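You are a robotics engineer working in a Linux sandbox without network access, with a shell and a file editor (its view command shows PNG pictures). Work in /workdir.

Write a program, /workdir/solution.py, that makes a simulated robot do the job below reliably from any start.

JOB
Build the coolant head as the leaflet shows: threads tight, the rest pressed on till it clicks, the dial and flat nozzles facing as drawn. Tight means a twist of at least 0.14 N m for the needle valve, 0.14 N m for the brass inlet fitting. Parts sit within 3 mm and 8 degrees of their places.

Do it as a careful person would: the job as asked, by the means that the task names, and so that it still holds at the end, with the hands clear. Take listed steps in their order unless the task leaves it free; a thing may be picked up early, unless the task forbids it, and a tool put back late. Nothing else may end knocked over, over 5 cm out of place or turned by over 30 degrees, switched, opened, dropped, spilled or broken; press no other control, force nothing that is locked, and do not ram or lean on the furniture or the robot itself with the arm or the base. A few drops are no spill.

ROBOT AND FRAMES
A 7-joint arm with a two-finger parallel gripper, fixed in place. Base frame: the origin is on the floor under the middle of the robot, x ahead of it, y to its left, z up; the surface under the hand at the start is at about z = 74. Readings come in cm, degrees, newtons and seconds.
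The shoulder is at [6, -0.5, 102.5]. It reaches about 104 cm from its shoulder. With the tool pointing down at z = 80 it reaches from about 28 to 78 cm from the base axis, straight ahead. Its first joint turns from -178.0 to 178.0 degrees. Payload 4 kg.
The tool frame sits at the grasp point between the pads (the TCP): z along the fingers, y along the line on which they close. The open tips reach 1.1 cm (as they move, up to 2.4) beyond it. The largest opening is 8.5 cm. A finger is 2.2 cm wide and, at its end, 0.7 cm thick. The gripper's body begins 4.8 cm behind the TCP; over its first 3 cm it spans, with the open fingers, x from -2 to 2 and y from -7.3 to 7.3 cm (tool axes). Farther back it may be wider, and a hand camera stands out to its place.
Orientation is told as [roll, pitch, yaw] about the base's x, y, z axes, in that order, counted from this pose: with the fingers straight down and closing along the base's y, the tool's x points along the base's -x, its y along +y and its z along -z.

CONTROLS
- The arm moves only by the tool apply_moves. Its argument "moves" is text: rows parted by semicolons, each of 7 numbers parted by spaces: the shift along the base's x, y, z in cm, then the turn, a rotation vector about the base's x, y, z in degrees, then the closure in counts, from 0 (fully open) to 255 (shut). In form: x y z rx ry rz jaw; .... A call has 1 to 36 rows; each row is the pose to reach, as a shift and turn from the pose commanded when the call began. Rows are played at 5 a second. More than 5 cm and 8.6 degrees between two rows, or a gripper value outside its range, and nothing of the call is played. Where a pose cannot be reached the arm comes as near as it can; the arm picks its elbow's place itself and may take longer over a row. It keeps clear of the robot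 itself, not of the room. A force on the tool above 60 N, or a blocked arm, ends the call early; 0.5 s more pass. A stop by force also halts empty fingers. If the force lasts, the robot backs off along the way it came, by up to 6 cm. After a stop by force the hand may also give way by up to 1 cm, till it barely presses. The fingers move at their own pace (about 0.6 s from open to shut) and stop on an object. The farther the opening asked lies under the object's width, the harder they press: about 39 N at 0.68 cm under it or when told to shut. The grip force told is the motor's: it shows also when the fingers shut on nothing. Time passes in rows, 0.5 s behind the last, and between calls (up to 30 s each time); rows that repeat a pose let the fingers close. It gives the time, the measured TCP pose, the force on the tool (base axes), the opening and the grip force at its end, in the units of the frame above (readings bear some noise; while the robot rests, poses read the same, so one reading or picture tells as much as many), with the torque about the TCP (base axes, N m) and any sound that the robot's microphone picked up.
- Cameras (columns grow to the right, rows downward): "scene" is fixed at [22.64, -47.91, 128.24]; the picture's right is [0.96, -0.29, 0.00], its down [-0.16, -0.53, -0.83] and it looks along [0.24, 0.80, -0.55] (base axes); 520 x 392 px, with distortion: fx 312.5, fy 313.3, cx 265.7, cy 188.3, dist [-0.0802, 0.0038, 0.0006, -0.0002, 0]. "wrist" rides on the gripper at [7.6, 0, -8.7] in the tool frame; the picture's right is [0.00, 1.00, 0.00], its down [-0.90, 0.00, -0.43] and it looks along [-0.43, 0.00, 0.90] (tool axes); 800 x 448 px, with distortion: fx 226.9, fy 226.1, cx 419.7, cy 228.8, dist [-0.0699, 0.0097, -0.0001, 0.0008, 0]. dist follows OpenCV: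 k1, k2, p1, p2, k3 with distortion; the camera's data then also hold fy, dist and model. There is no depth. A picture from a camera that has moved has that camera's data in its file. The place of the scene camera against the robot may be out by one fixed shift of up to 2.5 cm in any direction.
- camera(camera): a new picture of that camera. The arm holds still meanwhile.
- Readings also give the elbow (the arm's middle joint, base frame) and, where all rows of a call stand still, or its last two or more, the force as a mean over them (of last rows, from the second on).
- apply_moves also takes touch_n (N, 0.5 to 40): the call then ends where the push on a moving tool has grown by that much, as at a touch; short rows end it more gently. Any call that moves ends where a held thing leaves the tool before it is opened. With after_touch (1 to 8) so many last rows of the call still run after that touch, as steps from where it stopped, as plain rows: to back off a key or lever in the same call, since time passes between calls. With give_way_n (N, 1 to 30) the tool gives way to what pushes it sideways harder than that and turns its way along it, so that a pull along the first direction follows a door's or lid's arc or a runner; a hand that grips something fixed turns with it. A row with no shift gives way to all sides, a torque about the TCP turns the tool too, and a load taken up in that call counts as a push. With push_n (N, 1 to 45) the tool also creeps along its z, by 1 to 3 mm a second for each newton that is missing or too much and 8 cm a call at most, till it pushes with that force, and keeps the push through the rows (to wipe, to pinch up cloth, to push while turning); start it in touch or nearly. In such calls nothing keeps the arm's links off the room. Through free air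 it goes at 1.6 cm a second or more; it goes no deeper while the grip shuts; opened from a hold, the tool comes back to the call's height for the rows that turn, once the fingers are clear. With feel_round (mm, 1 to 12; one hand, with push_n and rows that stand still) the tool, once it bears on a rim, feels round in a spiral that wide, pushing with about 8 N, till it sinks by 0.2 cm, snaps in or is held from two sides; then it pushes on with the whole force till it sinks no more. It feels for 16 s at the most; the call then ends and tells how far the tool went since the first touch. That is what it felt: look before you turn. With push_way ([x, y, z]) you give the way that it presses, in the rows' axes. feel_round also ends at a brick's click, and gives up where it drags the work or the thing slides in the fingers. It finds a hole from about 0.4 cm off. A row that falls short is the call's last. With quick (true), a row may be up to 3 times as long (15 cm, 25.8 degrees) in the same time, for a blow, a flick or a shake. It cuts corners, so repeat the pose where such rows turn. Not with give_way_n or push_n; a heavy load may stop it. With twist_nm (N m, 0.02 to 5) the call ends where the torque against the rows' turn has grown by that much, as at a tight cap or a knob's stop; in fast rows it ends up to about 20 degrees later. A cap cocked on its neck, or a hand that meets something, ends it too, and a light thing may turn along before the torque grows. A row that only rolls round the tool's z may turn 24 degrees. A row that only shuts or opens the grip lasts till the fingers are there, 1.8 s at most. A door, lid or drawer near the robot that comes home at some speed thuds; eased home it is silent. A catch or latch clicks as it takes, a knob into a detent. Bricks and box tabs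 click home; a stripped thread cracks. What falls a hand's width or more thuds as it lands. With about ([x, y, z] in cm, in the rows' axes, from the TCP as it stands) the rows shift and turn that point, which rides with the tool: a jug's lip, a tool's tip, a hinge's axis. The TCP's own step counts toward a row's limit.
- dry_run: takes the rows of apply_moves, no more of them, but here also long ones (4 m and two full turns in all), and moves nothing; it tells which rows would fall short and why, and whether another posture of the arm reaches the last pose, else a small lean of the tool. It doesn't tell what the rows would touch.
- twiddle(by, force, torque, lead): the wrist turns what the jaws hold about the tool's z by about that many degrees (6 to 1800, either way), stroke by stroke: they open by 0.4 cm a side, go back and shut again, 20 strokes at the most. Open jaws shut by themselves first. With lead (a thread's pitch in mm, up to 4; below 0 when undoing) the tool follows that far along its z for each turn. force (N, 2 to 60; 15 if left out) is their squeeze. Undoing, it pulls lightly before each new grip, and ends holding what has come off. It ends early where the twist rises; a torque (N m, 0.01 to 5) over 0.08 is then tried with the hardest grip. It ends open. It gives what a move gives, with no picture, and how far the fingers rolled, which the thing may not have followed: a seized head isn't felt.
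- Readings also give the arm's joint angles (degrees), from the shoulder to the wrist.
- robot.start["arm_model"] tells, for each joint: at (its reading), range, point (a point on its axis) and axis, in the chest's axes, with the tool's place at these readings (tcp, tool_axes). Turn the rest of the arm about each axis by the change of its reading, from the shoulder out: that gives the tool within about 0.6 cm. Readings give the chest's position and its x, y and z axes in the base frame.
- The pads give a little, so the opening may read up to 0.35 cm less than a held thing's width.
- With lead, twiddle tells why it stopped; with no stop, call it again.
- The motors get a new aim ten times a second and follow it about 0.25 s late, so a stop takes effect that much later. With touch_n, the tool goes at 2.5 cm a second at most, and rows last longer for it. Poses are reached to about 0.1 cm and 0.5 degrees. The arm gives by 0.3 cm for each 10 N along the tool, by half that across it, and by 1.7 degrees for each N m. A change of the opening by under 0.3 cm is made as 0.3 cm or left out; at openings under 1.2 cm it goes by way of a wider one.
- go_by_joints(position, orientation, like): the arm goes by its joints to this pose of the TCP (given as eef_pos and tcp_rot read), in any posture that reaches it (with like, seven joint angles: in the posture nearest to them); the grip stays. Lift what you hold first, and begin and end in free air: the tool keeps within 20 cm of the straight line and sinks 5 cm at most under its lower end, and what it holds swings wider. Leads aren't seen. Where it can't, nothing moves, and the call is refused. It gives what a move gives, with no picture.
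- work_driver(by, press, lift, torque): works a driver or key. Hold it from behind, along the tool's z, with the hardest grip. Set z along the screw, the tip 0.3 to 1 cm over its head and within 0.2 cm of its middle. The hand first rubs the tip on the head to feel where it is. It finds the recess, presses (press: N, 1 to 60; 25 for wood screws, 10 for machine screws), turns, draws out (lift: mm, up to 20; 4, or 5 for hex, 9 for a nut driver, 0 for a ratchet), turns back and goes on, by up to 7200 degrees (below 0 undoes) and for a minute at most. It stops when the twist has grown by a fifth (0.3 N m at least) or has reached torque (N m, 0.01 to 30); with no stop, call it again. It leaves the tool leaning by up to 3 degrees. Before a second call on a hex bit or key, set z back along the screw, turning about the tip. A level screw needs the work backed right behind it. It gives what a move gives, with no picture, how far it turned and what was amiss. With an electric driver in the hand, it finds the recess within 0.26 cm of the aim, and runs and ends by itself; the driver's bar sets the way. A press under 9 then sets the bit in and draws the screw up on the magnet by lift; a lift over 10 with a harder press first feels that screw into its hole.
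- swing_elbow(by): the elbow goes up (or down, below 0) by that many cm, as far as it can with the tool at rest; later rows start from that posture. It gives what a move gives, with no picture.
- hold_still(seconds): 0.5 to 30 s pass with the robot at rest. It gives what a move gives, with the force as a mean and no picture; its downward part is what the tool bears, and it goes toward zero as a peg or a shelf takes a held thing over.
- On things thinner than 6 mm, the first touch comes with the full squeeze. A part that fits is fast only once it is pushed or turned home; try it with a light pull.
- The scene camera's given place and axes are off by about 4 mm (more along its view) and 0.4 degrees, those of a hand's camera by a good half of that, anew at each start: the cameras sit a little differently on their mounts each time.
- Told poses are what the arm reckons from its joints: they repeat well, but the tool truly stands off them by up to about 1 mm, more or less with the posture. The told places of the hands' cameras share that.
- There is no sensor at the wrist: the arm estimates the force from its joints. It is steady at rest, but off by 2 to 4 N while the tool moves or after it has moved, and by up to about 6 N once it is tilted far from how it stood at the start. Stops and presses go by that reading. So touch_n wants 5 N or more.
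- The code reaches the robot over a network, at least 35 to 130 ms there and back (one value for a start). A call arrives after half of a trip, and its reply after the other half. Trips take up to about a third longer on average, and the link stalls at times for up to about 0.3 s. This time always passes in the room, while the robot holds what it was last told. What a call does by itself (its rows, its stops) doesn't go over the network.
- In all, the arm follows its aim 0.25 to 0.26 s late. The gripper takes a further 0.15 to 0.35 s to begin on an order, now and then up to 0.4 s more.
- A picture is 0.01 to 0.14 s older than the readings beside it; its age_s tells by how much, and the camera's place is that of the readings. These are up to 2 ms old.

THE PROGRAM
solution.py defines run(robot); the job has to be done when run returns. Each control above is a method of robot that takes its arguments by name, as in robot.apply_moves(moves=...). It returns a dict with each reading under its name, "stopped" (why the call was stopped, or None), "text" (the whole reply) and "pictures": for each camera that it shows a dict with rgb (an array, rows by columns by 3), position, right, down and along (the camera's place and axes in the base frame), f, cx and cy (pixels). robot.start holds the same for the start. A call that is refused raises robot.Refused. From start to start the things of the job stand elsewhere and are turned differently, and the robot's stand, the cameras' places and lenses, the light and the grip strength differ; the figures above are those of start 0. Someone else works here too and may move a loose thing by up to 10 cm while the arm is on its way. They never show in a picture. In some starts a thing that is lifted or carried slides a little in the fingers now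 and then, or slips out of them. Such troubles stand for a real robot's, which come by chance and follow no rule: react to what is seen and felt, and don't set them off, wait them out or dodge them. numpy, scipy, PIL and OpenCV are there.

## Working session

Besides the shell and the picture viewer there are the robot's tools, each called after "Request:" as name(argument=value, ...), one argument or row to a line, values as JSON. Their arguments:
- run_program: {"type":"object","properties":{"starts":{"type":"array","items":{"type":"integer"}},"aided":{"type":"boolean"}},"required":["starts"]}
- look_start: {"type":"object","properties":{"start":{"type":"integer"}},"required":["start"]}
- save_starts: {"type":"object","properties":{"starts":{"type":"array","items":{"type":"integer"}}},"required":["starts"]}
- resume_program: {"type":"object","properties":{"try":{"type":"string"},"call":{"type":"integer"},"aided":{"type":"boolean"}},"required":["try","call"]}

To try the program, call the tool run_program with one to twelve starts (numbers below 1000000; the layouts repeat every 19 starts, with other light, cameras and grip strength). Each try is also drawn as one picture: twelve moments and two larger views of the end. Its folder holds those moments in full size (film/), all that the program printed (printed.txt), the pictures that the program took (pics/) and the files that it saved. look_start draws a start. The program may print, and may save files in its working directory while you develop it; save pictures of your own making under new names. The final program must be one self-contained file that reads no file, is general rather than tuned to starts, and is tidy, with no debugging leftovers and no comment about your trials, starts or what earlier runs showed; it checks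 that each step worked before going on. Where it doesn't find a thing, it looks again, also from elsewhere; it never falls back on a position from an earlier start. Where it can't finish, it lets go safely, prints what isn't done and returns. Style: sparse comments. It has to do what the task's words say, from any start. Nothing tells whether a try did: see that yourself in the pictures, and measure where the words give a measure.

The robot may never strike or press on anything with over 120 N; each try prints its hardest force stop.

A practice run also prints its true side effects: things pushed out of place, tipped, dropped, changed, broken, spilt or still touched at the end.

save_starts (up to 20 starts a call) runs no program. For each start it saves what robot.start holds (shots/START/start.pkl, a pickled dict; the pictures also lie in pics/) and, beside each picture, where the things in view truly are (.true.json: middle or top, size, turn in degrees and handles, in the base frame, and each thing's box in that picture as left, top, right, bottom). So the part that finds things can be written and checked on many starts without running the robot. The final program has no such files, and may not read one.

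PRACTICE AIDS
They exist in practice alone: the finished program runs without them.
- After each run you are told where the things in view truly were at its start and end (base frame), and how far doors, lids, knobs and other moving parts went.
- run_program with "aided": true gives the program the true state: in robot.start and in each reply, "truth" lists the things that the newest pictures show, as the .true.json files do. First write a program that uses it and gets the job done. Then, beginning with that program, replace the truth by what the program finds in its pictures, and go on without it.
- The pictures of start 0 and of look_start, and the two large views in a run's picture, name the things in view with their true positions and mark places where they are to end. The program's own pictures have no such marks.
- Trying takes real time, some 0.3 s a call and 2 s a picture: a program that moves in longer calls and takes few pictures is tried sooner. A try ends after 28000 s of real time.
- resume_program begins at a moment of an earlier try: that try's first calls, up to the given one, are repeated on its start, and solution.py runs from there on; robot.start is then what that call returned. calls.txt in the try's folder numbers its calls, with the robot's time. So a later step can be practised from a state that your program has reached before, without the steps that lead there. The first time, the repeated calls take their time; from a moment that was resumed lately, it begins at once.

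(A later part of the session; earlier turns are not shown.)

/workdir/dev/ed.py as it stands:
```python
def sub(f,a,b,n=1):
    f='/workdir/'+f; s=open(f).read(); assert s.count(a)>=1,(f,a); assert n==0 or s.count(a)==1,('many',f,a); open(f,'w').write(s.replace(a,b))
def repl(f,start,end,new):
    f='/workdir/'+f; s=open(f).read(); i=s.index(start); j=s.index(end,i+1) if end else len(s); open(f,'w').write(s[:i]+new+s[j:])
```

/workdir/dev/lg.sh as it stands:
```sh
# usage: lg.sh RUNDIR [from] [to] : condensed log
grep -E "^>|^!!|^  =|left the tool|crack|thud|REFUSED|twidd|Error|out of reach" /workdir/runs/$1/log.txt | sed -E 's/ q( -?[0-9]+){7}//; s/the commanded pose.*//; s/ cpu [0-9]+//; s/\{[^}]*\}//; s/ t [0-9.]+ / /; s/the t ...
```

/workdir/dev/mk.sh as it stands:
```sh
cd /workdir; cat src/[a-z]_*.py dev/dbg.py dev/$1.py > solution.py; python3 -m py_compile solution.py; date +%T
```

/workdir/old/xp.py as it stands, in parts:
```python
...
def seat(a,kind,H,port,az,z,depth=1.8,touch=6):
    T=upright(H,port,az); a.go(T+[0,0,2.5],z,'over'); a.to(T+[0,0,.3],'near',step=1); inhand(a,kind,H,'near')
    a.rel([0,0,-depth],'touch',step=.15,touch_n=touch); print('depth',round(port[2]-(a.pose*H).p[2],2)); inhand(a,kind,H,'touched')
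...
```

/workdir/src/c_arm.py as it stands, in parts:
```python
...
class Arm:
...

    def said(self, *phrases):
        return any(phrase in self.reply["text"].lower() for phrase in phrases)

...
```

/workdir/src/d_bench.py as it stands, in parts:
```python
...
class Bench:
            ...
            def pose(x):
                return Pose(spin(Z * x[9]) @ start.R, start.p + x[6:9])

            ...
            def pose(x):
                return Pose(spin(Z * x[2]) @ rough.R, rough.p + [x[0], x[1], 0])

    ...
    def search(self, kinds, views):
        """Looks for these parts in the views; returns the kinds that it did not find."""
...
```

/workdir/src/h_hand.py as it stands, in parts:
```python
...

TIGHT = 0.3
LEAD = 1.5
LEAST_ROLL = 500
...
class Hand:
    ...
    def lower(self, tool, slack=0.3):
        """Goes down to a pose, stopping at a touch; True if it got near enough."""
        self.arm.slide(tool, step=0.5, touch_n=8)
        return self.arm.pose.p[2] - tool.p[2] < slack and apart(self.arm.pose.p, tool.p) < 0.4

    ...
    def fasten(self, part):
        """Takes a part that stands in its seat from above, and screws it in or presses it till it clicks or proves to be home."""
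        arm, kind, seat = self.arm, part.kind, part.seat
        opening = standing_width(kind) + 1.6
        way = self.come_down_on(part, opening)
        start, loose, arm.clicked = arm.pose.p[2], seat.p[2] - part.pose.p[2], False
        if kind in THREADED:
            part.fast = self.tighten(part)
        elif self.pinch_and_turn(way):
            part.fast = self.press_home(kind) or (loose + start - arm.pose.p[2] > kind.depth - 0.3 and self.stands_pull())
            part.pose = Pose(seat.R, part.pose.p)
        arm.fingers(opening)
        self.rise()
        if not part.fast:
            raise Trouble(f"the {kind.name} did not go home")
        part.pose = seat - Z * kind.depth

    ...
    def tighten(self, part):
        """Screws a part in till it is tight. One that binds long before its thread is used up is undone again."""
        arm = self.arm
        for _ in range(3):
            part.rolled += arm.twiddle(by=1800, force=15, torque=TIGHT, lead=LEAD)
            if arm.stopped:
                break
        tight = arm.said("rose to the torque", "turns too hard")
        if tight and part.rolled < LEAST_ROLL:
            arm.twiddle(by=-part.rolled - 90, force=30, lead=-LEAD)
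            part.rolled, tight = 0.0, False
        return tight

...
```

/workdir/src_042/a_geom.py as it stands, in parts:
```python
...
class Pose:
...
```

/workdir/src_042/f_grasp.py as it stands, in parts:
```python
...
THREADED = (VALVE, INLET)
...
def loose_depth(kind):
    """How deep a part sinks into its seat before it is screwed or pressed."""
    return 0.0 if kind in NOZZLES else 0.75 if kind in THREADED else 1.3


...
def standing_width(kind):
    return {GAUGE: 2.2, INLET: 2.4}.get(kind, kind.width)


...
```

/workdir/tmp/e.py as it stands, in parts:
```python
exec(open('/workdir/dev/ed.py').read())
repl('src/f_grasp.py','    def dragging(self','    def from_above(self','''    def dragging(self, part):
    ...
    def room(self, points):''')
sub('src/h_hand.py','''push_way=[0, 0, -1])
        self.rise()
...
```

```bash
cd /workdir && python3 - <<'E'
exec(open('/workdir/dev/ed.py').read())
sub('src/h_hand.py','''        opening = standing_width(kind) + 1.6
        way = self''','''        if kind in THREADED:
            part.pose = Pose(part.pose.R, part.pose.p * [1, 1, 0] + Z * (seat.p[2] - loose_depth(kind) - 0.3 * (part.rolled > LEAST_ROLL)))
        opening = standing_width(kind) + 1.6
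        way = self''')
sub('src/h_hand.py','''        tight = arm.said("rose to the torque", "turns too hard")
''','''        slipping = re.search(r"at about ([\\d.]+) N m", arm.reply["text"])
        tight = arm.said("rose to the torque") or bool(slipping and float(slipping[1]) > TIGHT_ENOUGH)
''')
sub('src/h_hand.py','TIGHT = 0.3\n','TIGHT, TIGHT_ENOUGH = 0.3, 0.18\n')
sub('src/c_arm.py','''    def said(self, *phrases):
        return any(phrase in self.reply["text"].lower() for phrase in phrases)''','''    def said(self, phrase):
        return phrase in self.reply["text"].lower()''')
E
grep -n "said(" src/*.py; sh dev/mk.sh j1
```

```text
src/c_arm.py:108:    def said(self, phrase):
src/c_arm.py:119:        done = not self.stopped and not self.said("out of reach")
src/h_hand.py:273:        tight = arm.said("rose to the torque") or bool(slipping and float(slipping[1]) > TIGHT_ENOUGH)
02:56:05
```

Request:
run_program(
  starts=[104,105,106,107,108,109,110,111],
)

```text
start 104: the program ran to its end; ended at 1874 s after 798 calls; force stops 0; side effects: none; picture: runs/046_start104/film.png
truly, at the start (base frame, cm): needle valve middle [48.4, 23.0, 75.1], turned 155.0 degrees; needle valve middle [68.9, 18.9, 75.1], turned -107.0 degrees; needle valve middle [53.6, 30.0, 75.1], turned 44.0 degrees; needle valve middle [65.7, 34.1, 75.1], turned -122.0 degrees; brass inlet fitting middle [67.3, 14.1, 75.2], turned 97.0 degrees; black stopper middle [70.7, -10.3, 75.0], turned -112.0 degrees; pressure gauge middle [53.5, -49.3, 75.1], turned -61.0 degrees; stub coolant hose middle [72.7, -57.9, 75.0], turned 154.0 degrees; short coolant hose middle [71.7, -26.2, 79.6], turned -90.0 degrees; medium coolant hose middle [71.8, -40.6, 81.1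], turned -90.0 degrees; long coolant hose middle [71.8, -31.0, 82.5], turned -90.0 degrees; needle nozzle middle [63.7, -12.0, 74.7], turned 33.0 degrees; round nozzle middle [46.3, -55.2, 74.9], turned -93.0 degrees; flat nozzle middle [55.9, -34.4, 74.8], turned 35.0 degrees; fan nozzle middle [46.7, -37.7, 74.8], turned 147.0 degrees; valve block middle [59.5, 20.0, 75.2], turned -90.0 degrees
truly, at the end (base frame, cm): needle valve middle [54.2, -1.9, 78.3], turned 148.0 degrees; needle valve middle [54.2, -18.1, 78.3], turned 116.0 degrees; needle valve middle [54.2, -12.7, 78.3], turned -108.0 degrees; needle valve middle [54.2, -7.3, 78.3], turned -142.0 degrees; brass inlet fitting middle [56.5, 3.5, 78.8], turned 160.0 degrees; black stopper middle [54.2, -23.5, 77.4], turned 11.0 degrees; pressure gauge middle [58.8, -23.5, 79.4], turned -90.0 degrees; stub coolant hose middle [58.8, -1.9, 79.2], turned -165.0 degrees; short coolant hose middle [58.8, -7.3, 80.7], turned -29.0 degrees; medium coolant hose middle [58.8, -12.7, 82.1], turned -91.0 degrees; long coolant hose middle [58.8, -18.1, 83.6], turned -29.0 degrees; needle nozzle middle [58.8, -1.9, 84.3], turned 105.0 degrees; round nozzle middle [58.8, -7.3, 86.3], turned 106.0 degrees; flat nozzle middle [58.8, -12.7, 89.4], turned 90.0 degrees; fan nozzle middle [58.8, -18.1, 92.3], turned 90.0 degrees; hose block middle [71.8, -31.0, 75.2], turned -90.0 degrees
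trying again: on the way, the held thing left the tool; the commanded pose is now the measured one
trying again: on the way, the held thing left the tool; the commanded pose is now the measured one
the coolant head is built

start 105: the program ran to its end; ended at 1901 s after 782 calls; force stops 0; side effects: none; picture: runs/046_start105/film.png
truly, at the start (base frame, cm): needle valve middle [58.2, 31.3, 75.1], turned 90.0 degrees; needle valve middle [45.5, 23.8, 75.1], turned -124.0 degrees; needle valve middle [41.6, 49.8, 75.1], turned 101.0 degrees; needle valve middle [67.7, 50.9, 75.1], turned -140.0 degrees; brass inlet fitting middle [42.5, 44.0, 75.2], turned 4.0 degrees; black stopper middle [71.5, 68.3, 75.0], turned 127.0 degrees; pressure gauge middle [73.3, 7.3, 75.1], turned 19.0 degrees; stub coolant hose middle [41.4, -24.1, 75.0], turned -60.0 degrees; short coolant hose middle [58.5, 5.5, 79.6], turned -101.0 degrees; medium coolant hose middle [55.8, -8.7, 81.1], turned -101.0 degrees; long coolant hose middle [57.6, 0.8, 82.5], turned -101.0 degrees; needle nozzle middle [78.9, -6.1, 74.7], turned 111.0 degrees; round nozzle middle [66.8, -20.4, 74.9], turned 169.0 degrees; flat nozzle middle [82.1, 11.9, 74.8], turned 173.0 degrees; fan nozzle middle [66.2, 21.2, 74.8], turned 153.0 degrees; hose block middle [57.6, 0.8, 75.2], turned -101.0 degrees
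truly, at the end (base frame, cm): needle valve middle [49.2, 16.9, 78.3], turned -106.0 degrees; needle valve middle [49.2, 22.3, 78.3], turned -105.0 degrees; needle valve middle [49.2, 33.1, 78.3], turned -92.0 degrees; needle valve middle [49.2, 27.7, 78.3], turned -130.0 degrees; brass inlet fitting middle [51.5, 38.5, 78.8], turned -134.0 degrees; black stopper middle [49.2, 11.5, 77.4], turned -92.0 degrees; pressure gauge middle [53.8, 11.5, 79.4], turned -90.0 degrees; stub coolant hose middle [53.8, 33.1, 79.2], turned -58.0 degrees; short coolant hose middle [53.8, 27.7, 80.7], turned 2.0 degrees; medium coolant hose middle [53.8, 22.3, 82.1], turned -72.0 degrees; long coolant hose middle [53.8, 16.9, 83.6], turned 92.0 degrees; needle nozzle middle [53.7, 33.1, 84.3], turned 174.0 degrees; round nozzle middle [53.7, 27.7, 86.3], turned 153.0 degrees; flat nozzle middle [53.9, 22.3, 89.4], turned 90.0 degrees; fan nozzle middle [53.9, 16.9, 92.4], turned 90.0 degrees; hose block middle [57.6, 0.8, 75.2], turned -101.0 degrees
the coolant head is built

start 106: the program ran to its end; ended at 1562 s after 627 calls; force stops 0; side effects: none; picture: runs/046_start106/film.png
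truly, at the start (base frame, cm): needle valve middle [63.3, 22.2, 75.1], turned 155.0 degrees; needle valve middle [74.8, 16.5, 75.1], turned 87.0 degrees; needle valve middle [67.6, 6.8, 75.1], turned 136.0 degrees; needle valve middle [72.1, 46.1, 75.1], turned 40.0 degrees; brass inlet fitting middle [48.3, 35.2, 75.2], turned 93.0 degrees; black stopper middle [41.1, 48.5, 75.0], turned -10.0 degrees; pressure gauge middle [41.2, -17.7, 75.1], turned 14.0 degrees; stub coolant hose middle [73.6, -8.2, 75.0], turned -52.0 degrees; short coolant hose middle [66.0, -8.4, 79.6], turned -90.0 degrees; medium coolant hose middle [65.9, -22.8, 81.1], turned -90.0 degrees; long coolant hose middle [66.0, -13.2, 82.5], turned -90.0 degrees; needle nozzle middle [40.4, -7.5, 74.7], turned 89.0 degrees; round nozzle middle [84.8, -21.4, 74.9], turned -73.0 degrees; flat nozzle middle [41.5, 9.7, 74.8], turned -16.0 degrees; fan nozzle middle [46.3, -7.4, 74.8], turned 160.0 degrees
truly, at the end (base frame, cm): needle valve middle [54.2, 1.9, 78.3], turned -107.0 degrees; needle valve middle [54.2, 18.1, 78.3], turned -152.0 degrees; needle valve middle [54.2, 7.3, 78.3], turned -134.0 degrees; needle valve middle [54.2, 12.7, 78.3], turned -108.0 degrees; brass inlet fitting middle [56.5, 23.5, 78.8], turned -120.0 degrees; black stopper middle [54.2, -3.5, 77.4], turned -134.0 degrees; pressure gauge middle [58.8, -3.5, 79.4], turned -90.0 degrees; stub coolant hose middle [58.8, 18.1, 79.2], turned -162.0 degrees; short coolant hose middle [58.8, 12.7, 80.7], turned 4.0 degrees; medium coolant hose middle [58.8, 7.3, 82.1], turned -77.0 degrees; long coolant hose middle [58.8, 1.9, 83.6], turned -91.0 degrees; needle nozzle middle [58.8, 18.1, 84.3], turned 149.0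 degrees; round nozzle middle [58.7, 12.7, 86.3], turned -122.0 degrees; flat nozzle middle [58.8, 7.3, 89.4], turned 90.0 degrees; fan nozzle middle [58.8, 1.9, 92.3], turned 90.0 degrees; hose block middle [66.0, -13.1, 75.2], turned -90.0 degrees
the coolant head is built

start 107: the program ran to its end; ended at 1621 s after 661 calls; force stops 0; side effects: none; picture: runs/046_start107/film.png
truly, at the start (base frame, cm): needle valve middle [43.8, 52.9, 75.1], turned 24.0 degrees; needle valve middle [42.8, 31.6, 75.1], turned 128.0 degrees; needle valve middle [51.7, 66.1, 75.1], turned 42.0 degrees; needle valve middle [61.1, 41.9, 75.1], turned 159.0 degrees; brass inlet fitting middle [48.5, 45.1, 75.2], turned -27.0 degrees; black stopper middle [41.1, 65.8, 75.0], turned 121.0 degrees; pressure gauge middle [53.5, -11.1, 75.1], turned -159.0 degrees; stub coolant hose middle [41.1, 22.2, 75.0], turned 78.0 degrees; short coolant hose middle [61.6, 6.2, 79.6], turned -90.0 degrees; medium coolant hose middle [61.6, -8.2, 81.1], turned -90.0 degrees; long coolant hose middle [61.6, 1.4, 82.5], turned -90.0 degrees; needle nozzle middle [39.7, -6.9, 74.7], turned -32.0 degrees; round nozzle middle [78.4, -1.9, 74.9], turned -48.0 degrees; flat nozzle middle [52.2, -1.4, 74.8], turned 112.0 degrees; fan nozzle middle [37.8, -18.6, 74.8], turned 5.0 degrees; valve block middle [56.0, 54.5, 75.2], turned -90.0 degrees
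truly, at the end (base frame, cm): needle valve middle [49.2, 33.1, 78.3], turned -137.0 degrees; needle valve middle [49.2, 27.7, 78.3], turned -91.0 degrees; needle valve middle [49.2, 16.9, 78.3], turned -108.0 degrees; needle valve middle [49.2, 22.3, 78.3], turned -131.0 degrees; brass inlet fitting middle [51.5, 38.5, 78.8], turned -135.0 degrees; black stopper middle [49.2, 11.5, 77.4], turned -105.0 degrees; pressure gauge middle [53.8, 11.5, 79.4], turned -90.0 degrees; stub coolant hose middle [53.8, 33.1, 79.2], turned -41.0 degrees; short coolant hose middle [53.8, 27.7, 80.7], turned 20.0 degrees; medium coolant hose middle [53.8, 22.3, 82.1], turned 120.0 degrees; long coolant hose middle [53.8, 16.9, 83.6], turned 105.0 degrees; needle nozzle middle [53.7, 33.1, 84.3], turned 170.0 degrees; round nozzle middle [53.7, 27.7, 86.3], turned -166.0 degrees; flat nozzle middle [53.8, 22.3, 89.4], turned 90.0 degrees; fan nozzle middle [53.8, 16.9, 92.3], turned 90.0 degrees; hose block middle [61.6, 1.4, 75.2], turned -90.0 degrees
the coolant head is built

start 108: the program ran to its end; ended at 1929 s after 826 calls; force stops 0; side effects: none; picture: runs/046_start108/film.png
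truly, at the start (base frame, cm): needle valve middle [42.7, 35.2, 75.1], turned 118.0 degrees; needle valve middle [63.9, 58.6, 75.1], turned 122.0 degrees; needle valve middle [45.9, 47.9, 75.1], turned 93.0 degrees; needle valve middle [46.9, 56.9, 75.1], turned 135.0 degrees; brass inlet fitting middle [55.5, 54.2, 75.2], turned -147.0 degrees; black stopper middle [56.9, 21.9, 75.0], turned -178.0 degrees; pressure gauge middle [63.6, 15.7, 75.1], turned 2.0 degrees; stub coolant hose middle [66.0, -34.6, 75.0], turned 50.0 degrees; short coolant hose middle [62.9, -2.6, 79.6], turned -96.0 degrees; medium coolant hose middle [61.3, -17.0, 81.1], turned -96.0 degrees; long coolant hose middle [62.3, -7.4, 82.5], turned -96.0 degrees; needle nozzle middle [38.5, -11.1, 74.7], turned 128.0 degrees; round nozzle middle [79.2, -15.9, 74.9], turned -17.0 degrees; flat nozzle middle [51.5, -4.6, 74.8], turned 71.0 degrees; fan nozzle middle [72.8, -6.6, 74.8], turned -7.0 degrees; valve block middle [59.0, 43.2, 75.2], turned -92.0 degrees
truly, at the end (base frame, cm): needle valve middle [49.2, 12.3, 78.3], turned -113.0 degrees; needle valve middle [49.2, 6.9, 78.3], turned -153.0 degrees; needle valve middle [49.2, 23.1, 78.3], turned -121.0 degrees; needle valve middle [49.2, 17.7, 78.3], turned -108.0 degrees; brass inlet fitting middle [51.5, 28.5, 78.8], turned -133.0 degrees; black stopper middle [49.2, 1.5, 77.4], turned 163.0 degrees; pressure gauge middle [53.8, 1.5, 79.4], turned -90.0 degrees; stub coolant hose middle [53.8, 23.1, 79.2], turned -45.0 degrees; short coolant hose middle [53.8, 17.7, 80.7], turned -6.0 degrees; medium coolant hose middle [53.8, 12.3, 82.1], turned 9.0 degrees; long coolant hose middle [53.8, 6.9, 83.6], turned 99.0 degrees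; needle nozzle middle [53.7, 23.1, 84.3], turned 134.0 degrees; round nozzle middle [53.8, 17.7, 86.3], turned 180.0 degrees; flat nozzle middle [53.8, 12.3, 89.4], turned 90.0 degrees; fan nozzle middle [53.8, 6.9, 92.3], turned 90.0 degrees; hose block middle [62.3, -7.4, 75.2], turned -96.0 degrees
trying again: the needle nozzle has shifted in the fingers
the coolant head is built

start 109: the program ran to its end; ended at 1852 s after 736 calls; force stops 0; side effects: none; picture: runs/046_start109/film.png
truly, at the start (base frame, cm): needle valve middle [43.2, 41.8, 75.1], turned 119.0 degrees; needle valve middle [69.9, 14.8, 75.1], turned -54.0 degrees; needle valve middle [44.4, 35.0, 75.1], turned 146.0 degrees; needle valve middle [67.5, 40.1, 75.1], turned 70.0 degrees; brass inlet fitting middle [52.5, 46.3, 75.2], turned -95.0 degrees; black stopper middle [66.2, -1.9, 75.0], turned 93.0 degrees; pressure gauge middle [62.3, 17.7, 75.1], turned 165.0 degrees; stub coolant hose middle [38.8, 4.9, 75.0], turned -81.0 degrees; short coolant hose middle [62.1, -14.6, 79.6], turned -86.0 degrees; medium coolant hose middle [63.0, -29.0, 81.1], turned -86.0 degrees; long coolant hose middle [62.4, -19.4, 82.5], turned -86.0 degrees; needle nozzle middle [53.8, -22.8, 74.7], turned -137.0 degrees; round nozzle middle [81.1, -11.0, 74.9], turned 22.0 degrees; flat nozzle middle [53.9, -28.4, 74.8], turned -81.0 degrees; fan nozzle middle [63.4, -37.4, 74.8], turned 58.0 degrees; valve block middle [56.0, 34.5, 75.2], turned -90.0 degrees
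truly, at the end (base frame, cm): needle valve middle [49.2, 7.7, 78.3], turned -108.0 degrees; needle valve middle [49.2, -3.1, 78.3], turned -64.0 degrees; needle valve middle [49.2, 13.1, 78.3], turned 122.0 degrees; needle valve middle [49.2, 2.3, 78.3], turned -108.0 degrees; brass inlet fitting middle [51.5, 18.5, 78.8], turned 136.0 degrees; black stopper middle [49.2, -8.5, 77.4], turned -137.0 degrees; pressure gauge middle [53.8, -8.5, 79.4], turned -89.0 degrees; stub coolant hose middle [53.8, 13.1, 79.2], turned -61.0 degrees; short coolant hose middle [53.8, 7.7, 80.7], turned 8.0 degrees; medium coolant hose middle [53.8, 2.3, 82.1], turned -167.0 degrees; long coolant hose middle [53.8, -3.1, 83.6], turned 144.0 degrees; needle nozzle middle [53.8, 13.2, 84.3], turned 119.0 degrees; round nozzle middle [53.8, 7.7, 86.3], turned 118.0 degrees; flat nozzle middle [53.8, 2.3, 89.4], turned 90.0 degrees; fan nozzle middle [53.8, -3.1, 92.3], turned 90.0 degrees; hose block middle [62.4, -19.4, 75.2], turned -86.0 degrees
trying again: the inlet fitting is not where it was
the coolant head is built

start 110: the program ran to its end; ended at 1257 s after 436 calls; force stops 0; side effects: none; picture: runs/046_start110/film.png
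truly, at the start (base frame, cm): needle valve middle [54.1, 57.9, 75.1], turned 64.0 degrees; needle valve middle [69.2, 32.8, 75.1], turned 85.0 degrees; needle valve middle [49.7, 34.0, 75.3], turned -96.0 degrees; needle valve middle [63.5, 46.5, 75.1], turned 124.0 degrees; brass inlet fitting middle [41.4, 35.7, 75.2], turned -138.0 degrees; black stopper middle [33.7, 36.7, 75.0], turned 60.0 degrees; pressure gauge middle [64.4, 28.1, 75.1], turned -4.0 degrees; stub coolant hose middle [57.3, -1.4, 75.0], turned -102.0 degrees; short coolant hose middle [62.0, -5.2, 79.6], turned -90.0 degrees; medium coolant hose middle [62.0, -19.6, 81.1], turned -90.0 degrees; long coolant hose middle [62.0, -10.0, 82.5], turned -90.0 degrees; needle nozzle middle [60.3, 19.2, 74.7], turned -42.0 degrees; round nozzle middle [71.6, -19.8, 74.9], turned -46.0 degrees; flat nozzle middle [43.7, -22.2, 74.8], turned 142.0 degrees; fan nozzle middle [44.3, -11.0, 74.8], turned -32.0 degrees; valve block middle [55.0, 43.4, 75.2], turned -91.0 degrees
truly, at the end (base frame, cm): needle valve middle [49.2, 23.1, 78.3], turned 177.0 degrees; needle valve middle [49.2, 17.7, 78.3], turned -115.0 degrees; needle valve middle [49.2, 6.9, 78.3], turned 139.0 degrees; needle valve middle [49.2, 12.3, 78.3], turned -128.0 degrees; brass inlet fitting middle [51.5, 28.5, 78.8], turned 151.0 degrees; black stopper middle [33.7, 36.7, 75.0], turned 60.0 degrees; pressure gauge middle [64.4, 28.1, 75.1], turned -4.0 degrees; stub coolant hose middle [29.5, 43.9, 75.0], turned 36.0 degrees; short coolant hose middle [62.0, -5.2, 79.6], turned -90.0 degrees; medium coolant hose middle [62.0, -19.6, 81.1], turned -90.0 degrees; long coolant hose middle [62.0, -10.0, 82.5], turned -90.0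 degrees; needle nozzle middle [60.3, 19.2, 74.7], turned -42.0 degrees; round nozzle middle [71.6, -19.8, 74.9], turned -46.0 degrees; flat nozzle middle [43.7, -22.2, 74.8], turned 142.0 degrees; fan nozzle middle [44.3, -11.0, 74.8], turned -32.0 degrees; hose block middle [62.0, -10.0, 75.2], turned -90.0 degrees
trying again: the stopper cannot be gripped
trying again: the stopper cannot be gripped
trying again: the stopper is not where it was
trying again: the stopper cannot be gripped
trying again: the stopper cannot be gripped
trying again: the stopper cannot be gripped
trying again: the stopper cannot be gripped
trying again: the stopper cannot be gripped
trying again: the stopper cannot be gripped
trying again: the stopper cannot be gripped
trying again: the stopper cannot be gripped
giving up: the stopper could not be fitted
not done: stopper, pressure gauge, stub hose, short hose, medium hose, long hose, needle nozzle, round nozzle, flat nozzle, fan nozzle

start 111: the program ran to its end; ended at 2631 s after 1192 calls; force stops 0; side effects: none; picture: runs/046_start111/film.png
truly, at the start (base frame, cm): needle valve middle [79.5, -20.9, 75.1], turned -12.0 degrees; needle valve middle [67.1, -24.2, 75.1], turned -137.0 degrees; needle valve middle [62.4, -37.3, 75.1], turned 115.0 degrees; needle valve middle [52.7, -18.5, 75.1], turned -179.0 degrees; brass inlet fitting middle [69.0, 1.9, 75.2], turned 4.0 degrees; black stopper middle [46.1, -18.9, 75.0], turned 55.0 degrees; pressure gauge middle [30.2, -35.3, 75.1], turned 17.0 degrees; stub coolant hose middle [21.8, -66.3, 75.0], turned -61.0 degrees; short coolant hose middle [43.7, -51.0, 79.6], turned -135.0 degrees; medium coolant hose middle [33.5, -61.2, 81.1], turned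 -135.0 degrees; long coolant hose middle [40.3, -54.4, 82.5], turned -135.0 degrees; needle nozzle middle [31.6, -51.1, 74.7], turned 162.0 degrees; round nozzle middle [57.6, -43.8, 74.9], turned -125.0 degrees; flat nozzle middle [39.9, -27.2, 74.8], turned -116.0 degrees; fan nozzle middle [23.1, -27.0, 74.8], turned 71.0 degrees; hose block middle [40.3, -54.4, 75.2], turned -135.0 degrees
truly, at the end (base frame, cm): needle valve middle [54.7, -22.0, 78.3], turned 140.0 degrees; needle valve middle [47.0, -29.6, 78.3], turned -175.0 degrees; needle valve middle [50.8, -25.8, 78.3], turned -168.0 degrees; needle valve middle [43.2, -33.4, 78.3], turned -170.0 degrees; brass inlet fitting middle [60.1, -19.8, 78.8], turned 173.0 degrees; black stopper middle [39.4, -37.3, 77.4], turned 177.0 degrees; pressure gauge middle [42.6, -40.5, 79.4], turned -135.0 degrees; stub coolant hose middle [57.9, -25.2, 79.2], turned 104.0 degrees; short coolant hose middle [54.1, -29.1, 80.7], turned -16.0 degrees; medium coolant hose middle [50.3, -32.9, 82.1], turned -166.0 degrees; long coolant hose middle [46.5, -36.7, 83.6], turned 179.0 degrees; needle nozzle middle [57.9, -25.2, 84.3], turned 136.0 degrees; round nozzle middle [54.1, -29.0, 86.3], turned 154.0 degrees; flat nozzle middle [50.3, -32.8, 89.4], turned 45.0 degrees; fan nozzle middle [23.1, -27.0, 74.8], turned 71.0 degrees; hose block middle [40.3, -54.4, 75.2], turned -135.0 degrees
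trying again: the inlet fitting is not where it was
trying again: the fan nozzle is nowhere to be seen
trying again: the fan nozzle is nowhere to be seen
trying again: the fan nozzle is nowhere to be seen
trying again: the fan nozzle is nowhere to be seen
trying again: the fan nozzle is nowhere to be seen
trying again: the fan nozzle is nowhere to be seen
trying again: the fan nozzle is nowhere to be seen
trying again: the fan nozzle is nowhere to be seen
trying again: the fan nozzle is nowhere to be seen
trying again: the fan nozzle is nowhere to be seen
trying again: the fan nozzle is nowhere to be seen
giving up: the fan nozzle could not be fitted
not done: fan nozzle
```

```bash
cd /workdir && sh dev/lg.sh 046_start110 | grep -v "= route" | sed -n '1,8p'; grep -A16 "= stock" runs/046_start110/log.txt | head -18;  sh dev/lg.sh 046_start110 | grep -v "= route" | tail -42 | head -24; echo; grep -A16 "= stock" runs/046_start111/log.txt | head -36
```

```text
> survey
> take_stock 
 = stock 14 missing [] table 73.97 
> move_aside stub hose G(r1.4 c0.0 t0 w6.8 o8.5 sq0)
> take stub hose G(r1.4 c0.0 t0 w6.8 o8.5 sq0)
 = refit 0 stub hose like 0.96 sight 0.96 moved [-0.02 -0.08 0. ] turn 1.6 
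> lay_down
> take valve G(r0.1 c0.9 t28 w2.6 o5.0 sq1)
  = stock 14 missing [] table 73.97 
      medium hose [ 62.04 -19.23  81.07]  
      long hose [62.08 -9.63 82.52]  
      short hose [62.09 -4.83 79.62]  
      stub hose [57.48 -1.31 75.  ]  
      needle valve [63.58 46.54 75.12]  
      needle valve [69.26 32.87 75.12]  
      needle valve [54.2  57.88 75.12]  
      needle valve [49.81 34.11 75.27] propped 
      pressure gauge [64.41 28.08 75.07]  
      inlet fitting [41.51 35.73 75.27]  
      stopper [85.21 63.   74.97]  
      needle nozzle [60.42 19.24 74.71]  
      round nozzle [ 71.73 -19.75  74.86]  
      fan nozzle [ 44.44 -10.97  74.8 ]  
      flat nozzle [ 43.81 -22.17  74.8 ] 
> move_aside stub hose G(r1.4 c0.0 t0 w6.8 o8.5 sq0) cpu 35
 #207 twidd p 49.14 12.28 81.34 gap 3.84 roll: 144.0 strokes: 3 stopped: TIGHT
> take valve G(r1.5 c0.1 t20 w4.2 o6.6 sq0)
 = refit 12 valve like 0.96 sight 0.99 moved [-0.1 -0.05 0. ] turn 0.5 propped
> lay_down
> take valve G(r0.0 c1.2 t51 w2.6 o5.0 sq1)
 = leans 0.893 0.976
 = refit 13 valve like 0.98 sight 1.00 moved [ 1.72 0.61 -0. ] turn 19.9 
 = inhand 14 valve like 0.90 -> 0.90 (0.92) lat -0.06 ax 0.06 turn 0.8
 = letgo end [-0.07 -0.06 -0.8 ]
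> fasten valve
 = refit 15 valve like 0.96 sight 0.67 moved [ 0.04 -0.01 0. ] turn 3.8 
 #263 twidd p 49.19 6.92 81.43 gap 3.84 roll: 154.0 strokes: 3 stopped: TIGHT
> take inlet fitting G(r0.1 c1.4 t28 w1.4 o3.8 sq1)
 = refit 16 inlet fitting like 0.97 sight 1.00 moved [ 0.01 -0.04 0. ] turn 0.0 
 = inhand 17 inlet fitting like 0.93 -> 0.94 (0.94) lat 0.00 ax 0.07 turn 0.5
 = letgo end [-0.12 0.02 -0.77]
> fasten inlet fitting
 = refit 18 inlet fitting like 0.92 sight 0.54 moved [ 0.05 -0.03 0. ] turn 3.1 
 #298 twidd p 51.5 28.56 80.32 gap 4.11 roll: 158.0 strokes: 4 stopped: TIGHT
> make_room stopper
> find_again stopper 
> make_room stopper
> find_again stopper 
> take stopper G(r1.8 c0.9 t62 w3.3 o4.9 sq0)

  = stock 15 missing ['fan nozzle'] table 74.03 
      medium hose [ 33.6  -60.98  81.13]  
      long hose [ 40.4  -54.21  82.58]  
      short hose [ 43.81 -50.82  79.68]  
      stub hose [ 21.63 -66.15  75.06]  
      needle valve [ 67.   -24.25  75.18]  
      needle valve [ 52.63 -18.5   75.18]  
      needle valve [ 79.35 -20.92  75.18]  
      needle valve [ 62.31 -37.3   75.18]  
      pressure gauge [ 30.12 -35.26  75.13]  
      inlet fitting [68.94  1.88 75.33]  
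      stopper [ 46.07 -18.9   75.03]  
      round nozzle [ 57.52 -43.84  74.92]  
      needle nozzle [ 31.5  -51.11  74.76]  
      flat nozzle [ 39.77 -27.14  74.85] 
   #44 go_by dq 1 t 96.4 p 19.87 -38.54 102.17 q -71 8 -1 103 0 58 0 F -0.8 -0.8 -0.6 gap 8.53
   #45 camera
--
  = stock 23 missing ['fan nozzle'] table 74.03 
      medium hose [ 33.59 -61.    81.13]  
      long hose [ 40.39 -54.22  82.58]  
      short hose [ 43.79 -50.84  79.68]  
      stub hose [ 21.65 -66.18  75.06]  
      needle valve [ 67.02 -24.27  75.18]  
      needle valve [ 52.62 -18.5   75.18]  
      needle valve [ 79.4  -20.93  75.18]  
      needle valve [ 62.31 -37.3   75.18]  
      pressure gauge [ 30.11 -35.26  75.13]  
      inlet fitting [68.94  1.81 75.33] propped 
      stopper [ 46.07 -18.9   75.03]  
      round nozzle [ 57.54 -43.86  74.92]  
      needle nozzle [ 31.5  -51.1   74.76]  
      flat nozzle [ 39.77 -27.14  74.85] 
> take needle valve  G(r0.0 c0.8 t45 w2.6 o5.0 sq1) cpu 65
   #60 apply 3r [0 0 0 0 0 0 30]  t 143.2 p 28.24 -61.9 100.93 q -70 32 2 74 -1 49 1 F -1.5 0.1 -0.4 gap 7.52
--
```

```bash
cd /workdir && cat dev/lib.py; cat src/b_view.py
```

```text
import glob,json,sys,pickle,time
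for f in sorted(glob.glob('/workdir/src/[a-z]_*.py')): exec(compile(open(f).read(),f,'exec'))
np.set_printoptions(precision=2,suppress=True,linewidth=170)
CT=np.array([[0,1,0],[-.9029,0,-.4299],[-.4299,0,.9029]]).T
def loadpic(path):
    p=json.load(open(path+'.json')); p['rgb']=cv2.imread(path+'.png')[...,::-1].copy(); return p
def loadview(path,eye,gap=8.5):
    p=loadpic(path)
    R=Rotation.from_matrix(np.array([p[k] for k in ('right','down','along')]).T@CT.T).as_matrix()
    return View(p,eye,Pose(R,np.array(p['position'])-R@LENS),gap)
def save(path,rgb): cv2.imwrite(path,np.ascontiguousarray(rgb[...,::-1]))
def mont(ims,c):
    h,w=max(i.shape[0] for i in ims),max(i.shape[1] for i in ims)
    r=(len(ims)+c-1)//c
    o=np.zeros((r*h,c*w,3),np.uint8)
    for k,i in enumerate(ims):
        o[k//c*h:k//c*h+i.shape[0],k%c*w:k%c*w+i.shape[1]]=i
    return o
def overlay(view,kind,pose,size=320,pad=1.0,rgb=None):
    uv=view.project(pose(kind.points)); c=(uv.min(0)+uv.max(0))/2; h=(uv.max(0)-uv.min(0)).max()/2+pad*view.scale(pose.p); k=size/2/h
    M=np.array([[k,0,size/2-k*c[0]],[0,k,size/2-k*c[1]]])
    im=cv2.warpAffine(view.rgb if rgb is None else rgb,M,(size,size),flags=cv2.INTER_CUBIC)
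    for _,v in kind.pieces:
        cv2.polylines(im,[cv2.convexHull(np.round(((view.project(pose(v))-c)*k+size/2)*16).astype(np.int32))],True,(0,255,0),1,cv2.LINE_AA,4)
    return im
def truth(s):
    T={}
    for c in ('scene','wrist'):
        for t in json.load(open(f'/workdir/shots/{s%19}/pics/000_{c}.true.json'))['things']: T[(t['name'],tuple(t['centre']))]=t
    return list(T.values())
def folder(n): return [d for d in sorted(glob.glob(f'/workdir/runs/01[567]_start{n}'))][-1]
class Dummy:
    class Refused(Exception): pass
    def __init__(s,n): s.start=pickle.load(open((glob.glob(f'/workdir/shots/{n}/start.pkl')+[f'/workdir/shots/{n%19}/start.pkl'])[0],'rb'))
def survey_views(n,job):
    F=[f[:-4] for f in sorted(glob.glob(folder(n)+'/pics/*_wrist.png')) if not f.split('/')[-1].startswith('000')]
    return [loadview(f,job.arm.eye) for f in F]
def tname(kind): return {'inlet fitting':'inlet','stopper':'stopper'}.get(kind.name,kind.name.replace(' hose',' coolant hose'))
def restore(n):
    job=Job(Dummy(n)); b=job.bench; d=pickle.load(open(f'/workdir/tmp/b{n}.pkl','rb')); e=job.arm.eye
    e.shift,e.turn,e.bench=d['eye']; b.floor=d['floor'].astype(np.float32); b.usable=d['usable']; b.table=d['table']; b.manifold=Pose(*d['man'])
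    b.fixtures=[([MANIFOLD,VALVE_BLOCK,HOSE_BLOCK][i],Pose(R,p)) for i,R,p in d['fix']]
    b.parts=[Part(KIT[i],Pose(R,p),pr) for i,R,p,pr in d['parts']]
    return job
def tint(view):
    pal=np.array([[255,0,0],[220,220,0],[255,130,0],[0,80,255],[160,0,200],[255,255,255],[50,50,50]],np.float32)
    return np.clip(view.maps/255@pal,0,255).astype(np.uint8)
def topmap(b,k=0.4):
    h=b.relief().layers[-1][1].astype(float)
    im=cv2.applyColorMap(np.clip(h/30*255,0,255).astype(np.uint8),cv2.COLORMAP_JET)[...,::-1].copy()
    im[h<-1]=(90,90,90); im[(h<-1)&b.usable]=(200,190,170)
    for p in b.others():
        a,c=[tuple(int(v) for v in b.cells(p.pose(Z*z))[::-1]) for z in (p.kind.length,0)]
        cv2.circle(im,c,4,(255,0,255),-1)
    for r in (50,70,90): cv2.circle(im,(700,700),int(r/CELL),(0,0,0),1)
    im=im[700:1400,100:1350][::-1,::-1]
    return cv2.resize(im,None,fx=k,fy=k,interpolation=cv2.INTER_AREA)
def replay_survey(d,n=None):
    s=int(d.split('start')[-1]); d='/workdir/runs/'+d; job=Job(Dummy(s)); b=job.bench
    n=n or int(re.search(r'stock (\d+)',open(d+'/log.txt').read())[1])
    F=sorted(glob.glob(d+'/pics/*_wrist.png'),key=lambda f:int(f.split('/')[-1].split('_')[0]))[1:]
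    views=[loadview(f[:-4],job.arm.eye) for f in F[:n]]
    for v in views:
        if not b.manifold: b.find_manifold(v)
    b.calibrate(views); job.arm.eye.learn_bench(views)
    return job,views,F


# ---------------------------------------------------------------- pictures

def ramp(v, low, high):
    return np.clip((v - low) / (high - low), 0, 1)


def chroma(rgb):
    im = cv2.GaussianBlur(rgb.astype(np.float32), (0, 0), 0.6) + 6
    return np.log(im[..., 0] / im[..., 1]), np.log(im[..., 1] / im[..., 2]), im.mean(-1)


def disc(radius):
    return cv2.getStructuringElement(cv2.MORPH_ELLIPSE, (2 * radius + 1,) * 2)


def peaks(image, least, radius):
    """Indices of the local maxima above a level, highest first."""
    i, j = np.nonzero((image > least) & (image == cv2.dilate(image, disc(radius))))
    order = np.argsort(-image[i, j])
    return i[order], j[order]


class Eye:
    """What has been learnt about a camera: its seat on the mount and the bench's colour in it."""

    def __init__(self):
        self.shift, self.turn, self.bench = np.zeros(3), np.zeros(3), None

    def learn_bench(self, views):
        found = []
        for view in views:
            u, v, grey = (image[::3, ::3] for image in chroma(view.rgb))
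            wood = (u > .09) & (u < .36) & (v > .1) & (v < .4) & (grey > 50)
            found.append(np.c_[u[wood], v[wood], grey[wood]])
        self.bench = np.median(np.vstack(found), 0)


class View:
    def __init__(self, picture, eye, tool=None, gap=FULL_GAP):
        self.rgb, self.eye, self.tool, self.gap = np.asarray(picture["rgb"]), eye, tool, gap
        axes = np.array([picture[k] for k in ("right", "down", "along")]).T
        self.told = Pose(Rotation.from_matrix(axes).as_matrix(), picture["position"])
        self.focal = np.array([picture["f"], picture.get("fy", picture["f"])])
        self.centre = np.array([picture["cx"], picture["cy"]])
        self.dist = np.array(picture.get("dist", np.zeros(5)), float)
        self.size = np.array(self.rgb.shape[1::-1])
        self.reseat()

    def reseat(self):
        self.cam = self.told * Pose(spin(self.eye.turn), self.eye.shift)

    def project(self, points, cam=None):
        cam = cam or self.cam
        q = (np.asarray(points, float) - cam.p) @ cam.R
        xy = q[..., :2] / np.maximum(q[..., 2:], 1e-3)
        xy *= np.minimum(1, 4 / np.maximum(np.linalg.norm(xy, axis=-1, keepdims=True), 1e-9))
        x, y = xy[..., 0], xy[..., 1]
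        k1, k2, p1, p2, k3 = self.dist
        r = x * x + y * y
        g = 1 + r * (k1 + r * (k2 + r * k3))
        bent = np.stack([x * g + 2 * p1 * x * y + p2 * (r + 2 * x * x), y * g + p1 * (r + 2 * y * y) + 2 * p2 * x * y], -1)
        return bent * self.focal + self.centre

    def on_plane(self, uv, z):
        K = np.array([[self.focal[0], 0, self.centre[0]], [0, self.focal[1], self.centre[1]], [0, 0, 1]])
        xy = cv2.undistortPoints(np.asarray(uv, float).reshape(-1, 1, 2), K, self.dist)[:, 0]
        rays = np.c_[xy, np.ones(len(xy))] @ self.cam.R.T
        return self.cam.p + rays * (z - self.cam.p[2]) / np.minimum(rays[:, 2:], -1e-3)

    def sample(self, image, points):
        uv = self.project(points)
        return ndimage.map_coordinates(image, [uv[..., 1], uv[..., 0]], np.float32, order=1, mode="nearest")

    def scale(self, point):
        """Pixels per cm at a point."""
        return self.focal[0] / np.linalg.norm(point - self.cam.p, axis=-1)

    def cover(self, solids, grow=0):
        """Mask of the pixels that convex solids cover."""
        mask = np.zeros(self.rgb.shape[:2], np.uint8)
        for solid in solids:
            mesh = skin(solid, 1.5) if len(solid) == 8 else solid
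            mesh = mesh[(mesh - self.cam.p) @ self.cam.R[:, 2] > 0.5]
            if len(mesh) > 2:
                cv2.fillConvexPoly(mask, cv2.convexHull(np.round(self.project(mesh) * 8).astype(np.int32)), 1, 8, 3)
        return (cv2.dilate(mask, disc(grow)) if grow else mask) > 0

    def hand(self):
        return self.cover([self.tool(v) for v in hand_pieces(self.gap)[:15]], 4)

    def shows(self, points, rim=6):
        uv = np.round(self.project(points)).astype(int)
        inside = ((uv >= rim) & (uv < self.size - rim)).all(-1)
        uv = np.clip(uv, 0, self.size - 1)
        return inside & ~self.hand[uv[..., 1], uv[..., 0]]

    def light(self):
        return self.rgb[..., 1].astype(np.uint16) + self.rgb[..., 2] + 20

    def maps(self):
        """How much each pixel looks like each of the kit's colours, and like the bench, from 0 to 255."""
        u, v, grey = chroma(self.rgb)
        u, v, grey = u - self.eye.bench[0], v - self.eye.bench[1], grey / self.eye.bench[2]
        reddish = ramp(.27 * u - v, -.06, .06)
        yellowish = ramp(.32 * v + .12 - u, -.06, .06)
        unblue = ramp(v, -.5, -.36)
        warmth = (u + v + self.eye.bench[:2].sum()) * grey
        black = ramp(-grey, -.8, -.55) * ramp(-warmth, -.17, -.06) * unblue * ramp(-u, -.2, -.1)
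        return np.uint8(0.5 + 255 * np.stack([
            ramp(u, .15, .65) * reddish,
            ramp(v, .08, .36) * yellowish,
            ramp(u, .1, .42) * (1 - reddish) * (1 - yellowish),
            ramp(-v, .28, .6),
            np.maximum(black, cv2.dilate(black, disc(1)) * ramp(-grey, -.75, -.5)),
            ramp(-(u + v), .1, .26) * unblue * ramp(-u, 0, .06) * ramp(grey, .55, .8),
            ramp(-np.hypot(u, v), -.15, -.08) * ramp(grey, .25, .38)], -1))

    def colour(self, which, window=np.s_[:, :]):
        return self.maps[window][..., which] / np.float32(255)

    def spots(self, z, step=0.2):
        """Dark round spots on a bright ground, as points in the plane z."""
        span = np.arange(-42, 42, step)
        grid = [self.cam.p[0], self.cam.p[1], z] + np.stack(np.meshgrid(span, span, [0.0]), -1)[:, :, 0]
        light = np.log(np.maximum(self.sample(self.light, grid), 20))
        hoop = disc(7) - np.pad(disc(6), 1)
        depth = cv2.erode(cv2.GaussianBlur(light, (0, 0), 0.8), hoop) - cv2.GaussianBlur(light, (0, 0), 2.2)
        found = grid[peaks(depth, 0.12, 8)]
        return found[self.shows(found)][:60]

    def hole(self, point, radius):
        """The pixel at the middle of a dark circle near a point, if its edge is seen all round."""
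        spokes = ring(1.0, 0.0, 32)
        if not self.shows(point + 1.4 * radius * spokes).all() or unit(self.cam.p - point)[2] < 0.55:
            return None
        span = np.arange(-.6, .61, .06)
        tries = point + np.stack(np.meshgrid(span, span, [0.0]), -1).reshape(-1, 1, 3)
        edge = np.log(self.sample(self.light, tries + spokes * (radius + .13)) / self.sample(self.light, tries + spokes * (radius - .13)))
        score = np.minimum(edge, 0.4).mean(1)
        if not score.max() > 0.15:
            return None
        point, radii = tries[score.argmax(), 0], radius + np.arange(-.25, .251, .01)
        basis = np.c_[spokes[:, :2], np.ones(32)]
        for _ in range(2):
            rise = np.maximum(np.gradient(self.sample(self.light, point + spokes[:, None] * radii[:, None]), axis=1), 0) ** 3
            found = rise @ radii / (rise.sum(1) + 1e-9)
            circle = np.linalg.lstsq(basis, found, rcond=None)[0]
            point = point + [circle[0], circle[1], 0]
        return self.project(point) if np.std(basis @ circle - found) < 0.04 else None


class Patch:
    """A window of a view, round some points, in which a drawn part is compared with the picture.

    Pale pixels within the solids dial count as the gauge's; what is below ground is not drawn.
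    Between the fingers a part is in deep shade, where orange passes for red and steel is not pale.
    """

    def __init__(self, view, kind, points, hidden, dial, held=False, ground=0.0):
        self.view, self.kind, self.ground = view, kind, ground
        uv, self.scale = view.project(points), view.scale(points.mean(0))
        self.low = np.clip(np.floor(uv.min(0) - 0.9 * self.scale - 2), 0, view.size - 2).astype(int)
        high = np.clip(np.ceil(uv.max(0) + 0.9 * self.scale + 2), self.low + 2, view.size).astype(int)
        self.step = 2 if self.scale > 14 else 3
        self.shape = tuple(high - self.low)
        window = np.s_[self.low[1]:high[1], self.low[0]:high[0]]
        self.seen = view.colour(kind.colours, window)
        self.weight = np.full(self.seen.shape, self.scale ** -0.5, np.float32)
        self.weight[view.hand[window]] *= [float(held and c not in (DARK, PALE)) for c in kind.colours]
        self.weight[hidden[window]] = 0
        if PALE in kind.colours:
            self.weight[..., kind.colours.index(PALE)] *= 0.0 if held else 0.5
        if held and ORANGE in kind.colours:
            self.seen[..., 0] += view.colour(RED, window)
        if kind is GAUGE:
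            face = view.colour(PALE, window) * view.cover(dial, 2)[window]
            self.seen[..., 1] = np.minimum(self.seen[..., 1] + face, 1)

    def draw(self, pose):
        kind, k = self.kind, self.step
        world = np.maximum(pose(kind.points), [-np.inf, -np.inf, self.ground])
        uv = np.round(((self.view.project(world) - self.low + .5) * k - .5) * 16).astype(np.int32)
        far = np.linalg.norm(world - self.view.cam.p, axis=1)
        ends = np.cumsum([0] + [len(v) for _, v in kind.pieces])
        canvas = np.zeros((self.shape[1] * k, self.shape[0] * k, 3), np.uint8)
        for i in np.argsort([-far[a:b].mean() for a, b in zip(ends, ends[1:])]):
            paint = [255 * (c == kind.colours.index(kind.pieces[i][0])) for c in range(3)]
            cv2.fillConvexPoly(canvas, cv2.convexHull(uv[ends[i]:ends[i + 1]]), paint, cv2.LINE_AA, 4)
        small = cv2.resize(canvas.astype(np.float32), self.shape, interpolation=cv2.INTER_AREA)
        return cv2.GaussianBlur(small, (0, 0), 0.7)[..., :len(kind.colours)] / 255

    def misfit(self, pose, blur=0.0):
        error = (self.draw(pose) - self.seen) * self.weight
        return (cv2.GaussianBlur(error, (0, 0), blur) if blur else error).ravel()

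    def centred(self, pose):
        """The pose moved level to where its drawing lies best on the picture."""
        reach, mark = int(1.3 * self.scale), pose(self.kind.mark)
        worth = np.pad((2 * self.seen - 0.8) * self.weight ** 2, ((reach, reach), (reach, reach), (0, 0)))
        shift = np.array(cv2.minMaxLoc(cv2.matchTemplate(worth, self.draw(pose), cv2.TM_CCORR))[3]) - reach
        return pose + (self.view.on_plane(self.view.project(mark) + shift, mark[2])[0] - mark)

    def sums(self, pose):
        """Overlap of drawing and picture, the drawing, the picture near it, and the drawing were all in sight."""
        drawn = self.draw(pose)
        near = cv2.dilate(drawn.max(-1), disc(int((1.2 if self.kind is STOPPER else 0.5) * self.scale) + 1))[..., None] > 0.3
        d, s = drawn * self.weight, self.seen * self.weight
        return np.array([(d * s).sum(), (d * d).sum(), (s * s * near).sum(), (drawn * drawn).sum() / self.scale])


class Match:
    """How well pictures bear out a pose: likeness from 0 to 1, the share in sight, and how much it explains."""

    def __init__(self, patches, pose):
        both, drawn, seen, whole = sum((patch.sums(pose) for patch in patches), np.full(4, 1e-6))
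        self.pose, self.likeness, self.sight = pose, 2 * both / (drawn + seen + 0.5), drawn / (whole + 0.5)
        self.gain, self.trust = 2 * both - drawn, self.likeness * (1.0 if len(patches) > 1 else 0.85)


def fit(patches, make, start, steps, slack, blurs=(2.0, 0.0)):
    """Gauss-Newton on the parameters of the pose make(); slack is the spread allowed about the start."""
    x, steps, stiff = np.array(start, float), np.array(steps, float), 0.06 / np.array(slack, float)

    def residual(x, blur):
        pose = make(x)
        return np.concatenate([patch.misfit(pose, blur) for patch in patches] + [(x - start) * stiff])

    for blur in blurs:
        r = residual(x, blur)
        for _ in range(8):
            J = np.array([residual(x + d, blur) - residual(x - d, blur) for d in np.diag(steps)], float).T / 2
            move = np.clip(-np.linalg.solve(J.T @ J + 1e-6 * np.eye(len(x)), J.T @ r), -15, 15)
            tries = [(x + move * steps * f, residual(x + move * steps * f, blur)) for f in (1.6, 1.0, 0.4)]
            new, r_new = min(tries, key=lambda t: t[1] @ t[1])
            if r_new @ r_new >= r @ r:
                break
            x, r = new, r_new
            if np.abs(move).max() < 0.1:
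                break
    return Match(patches, make(x))
```

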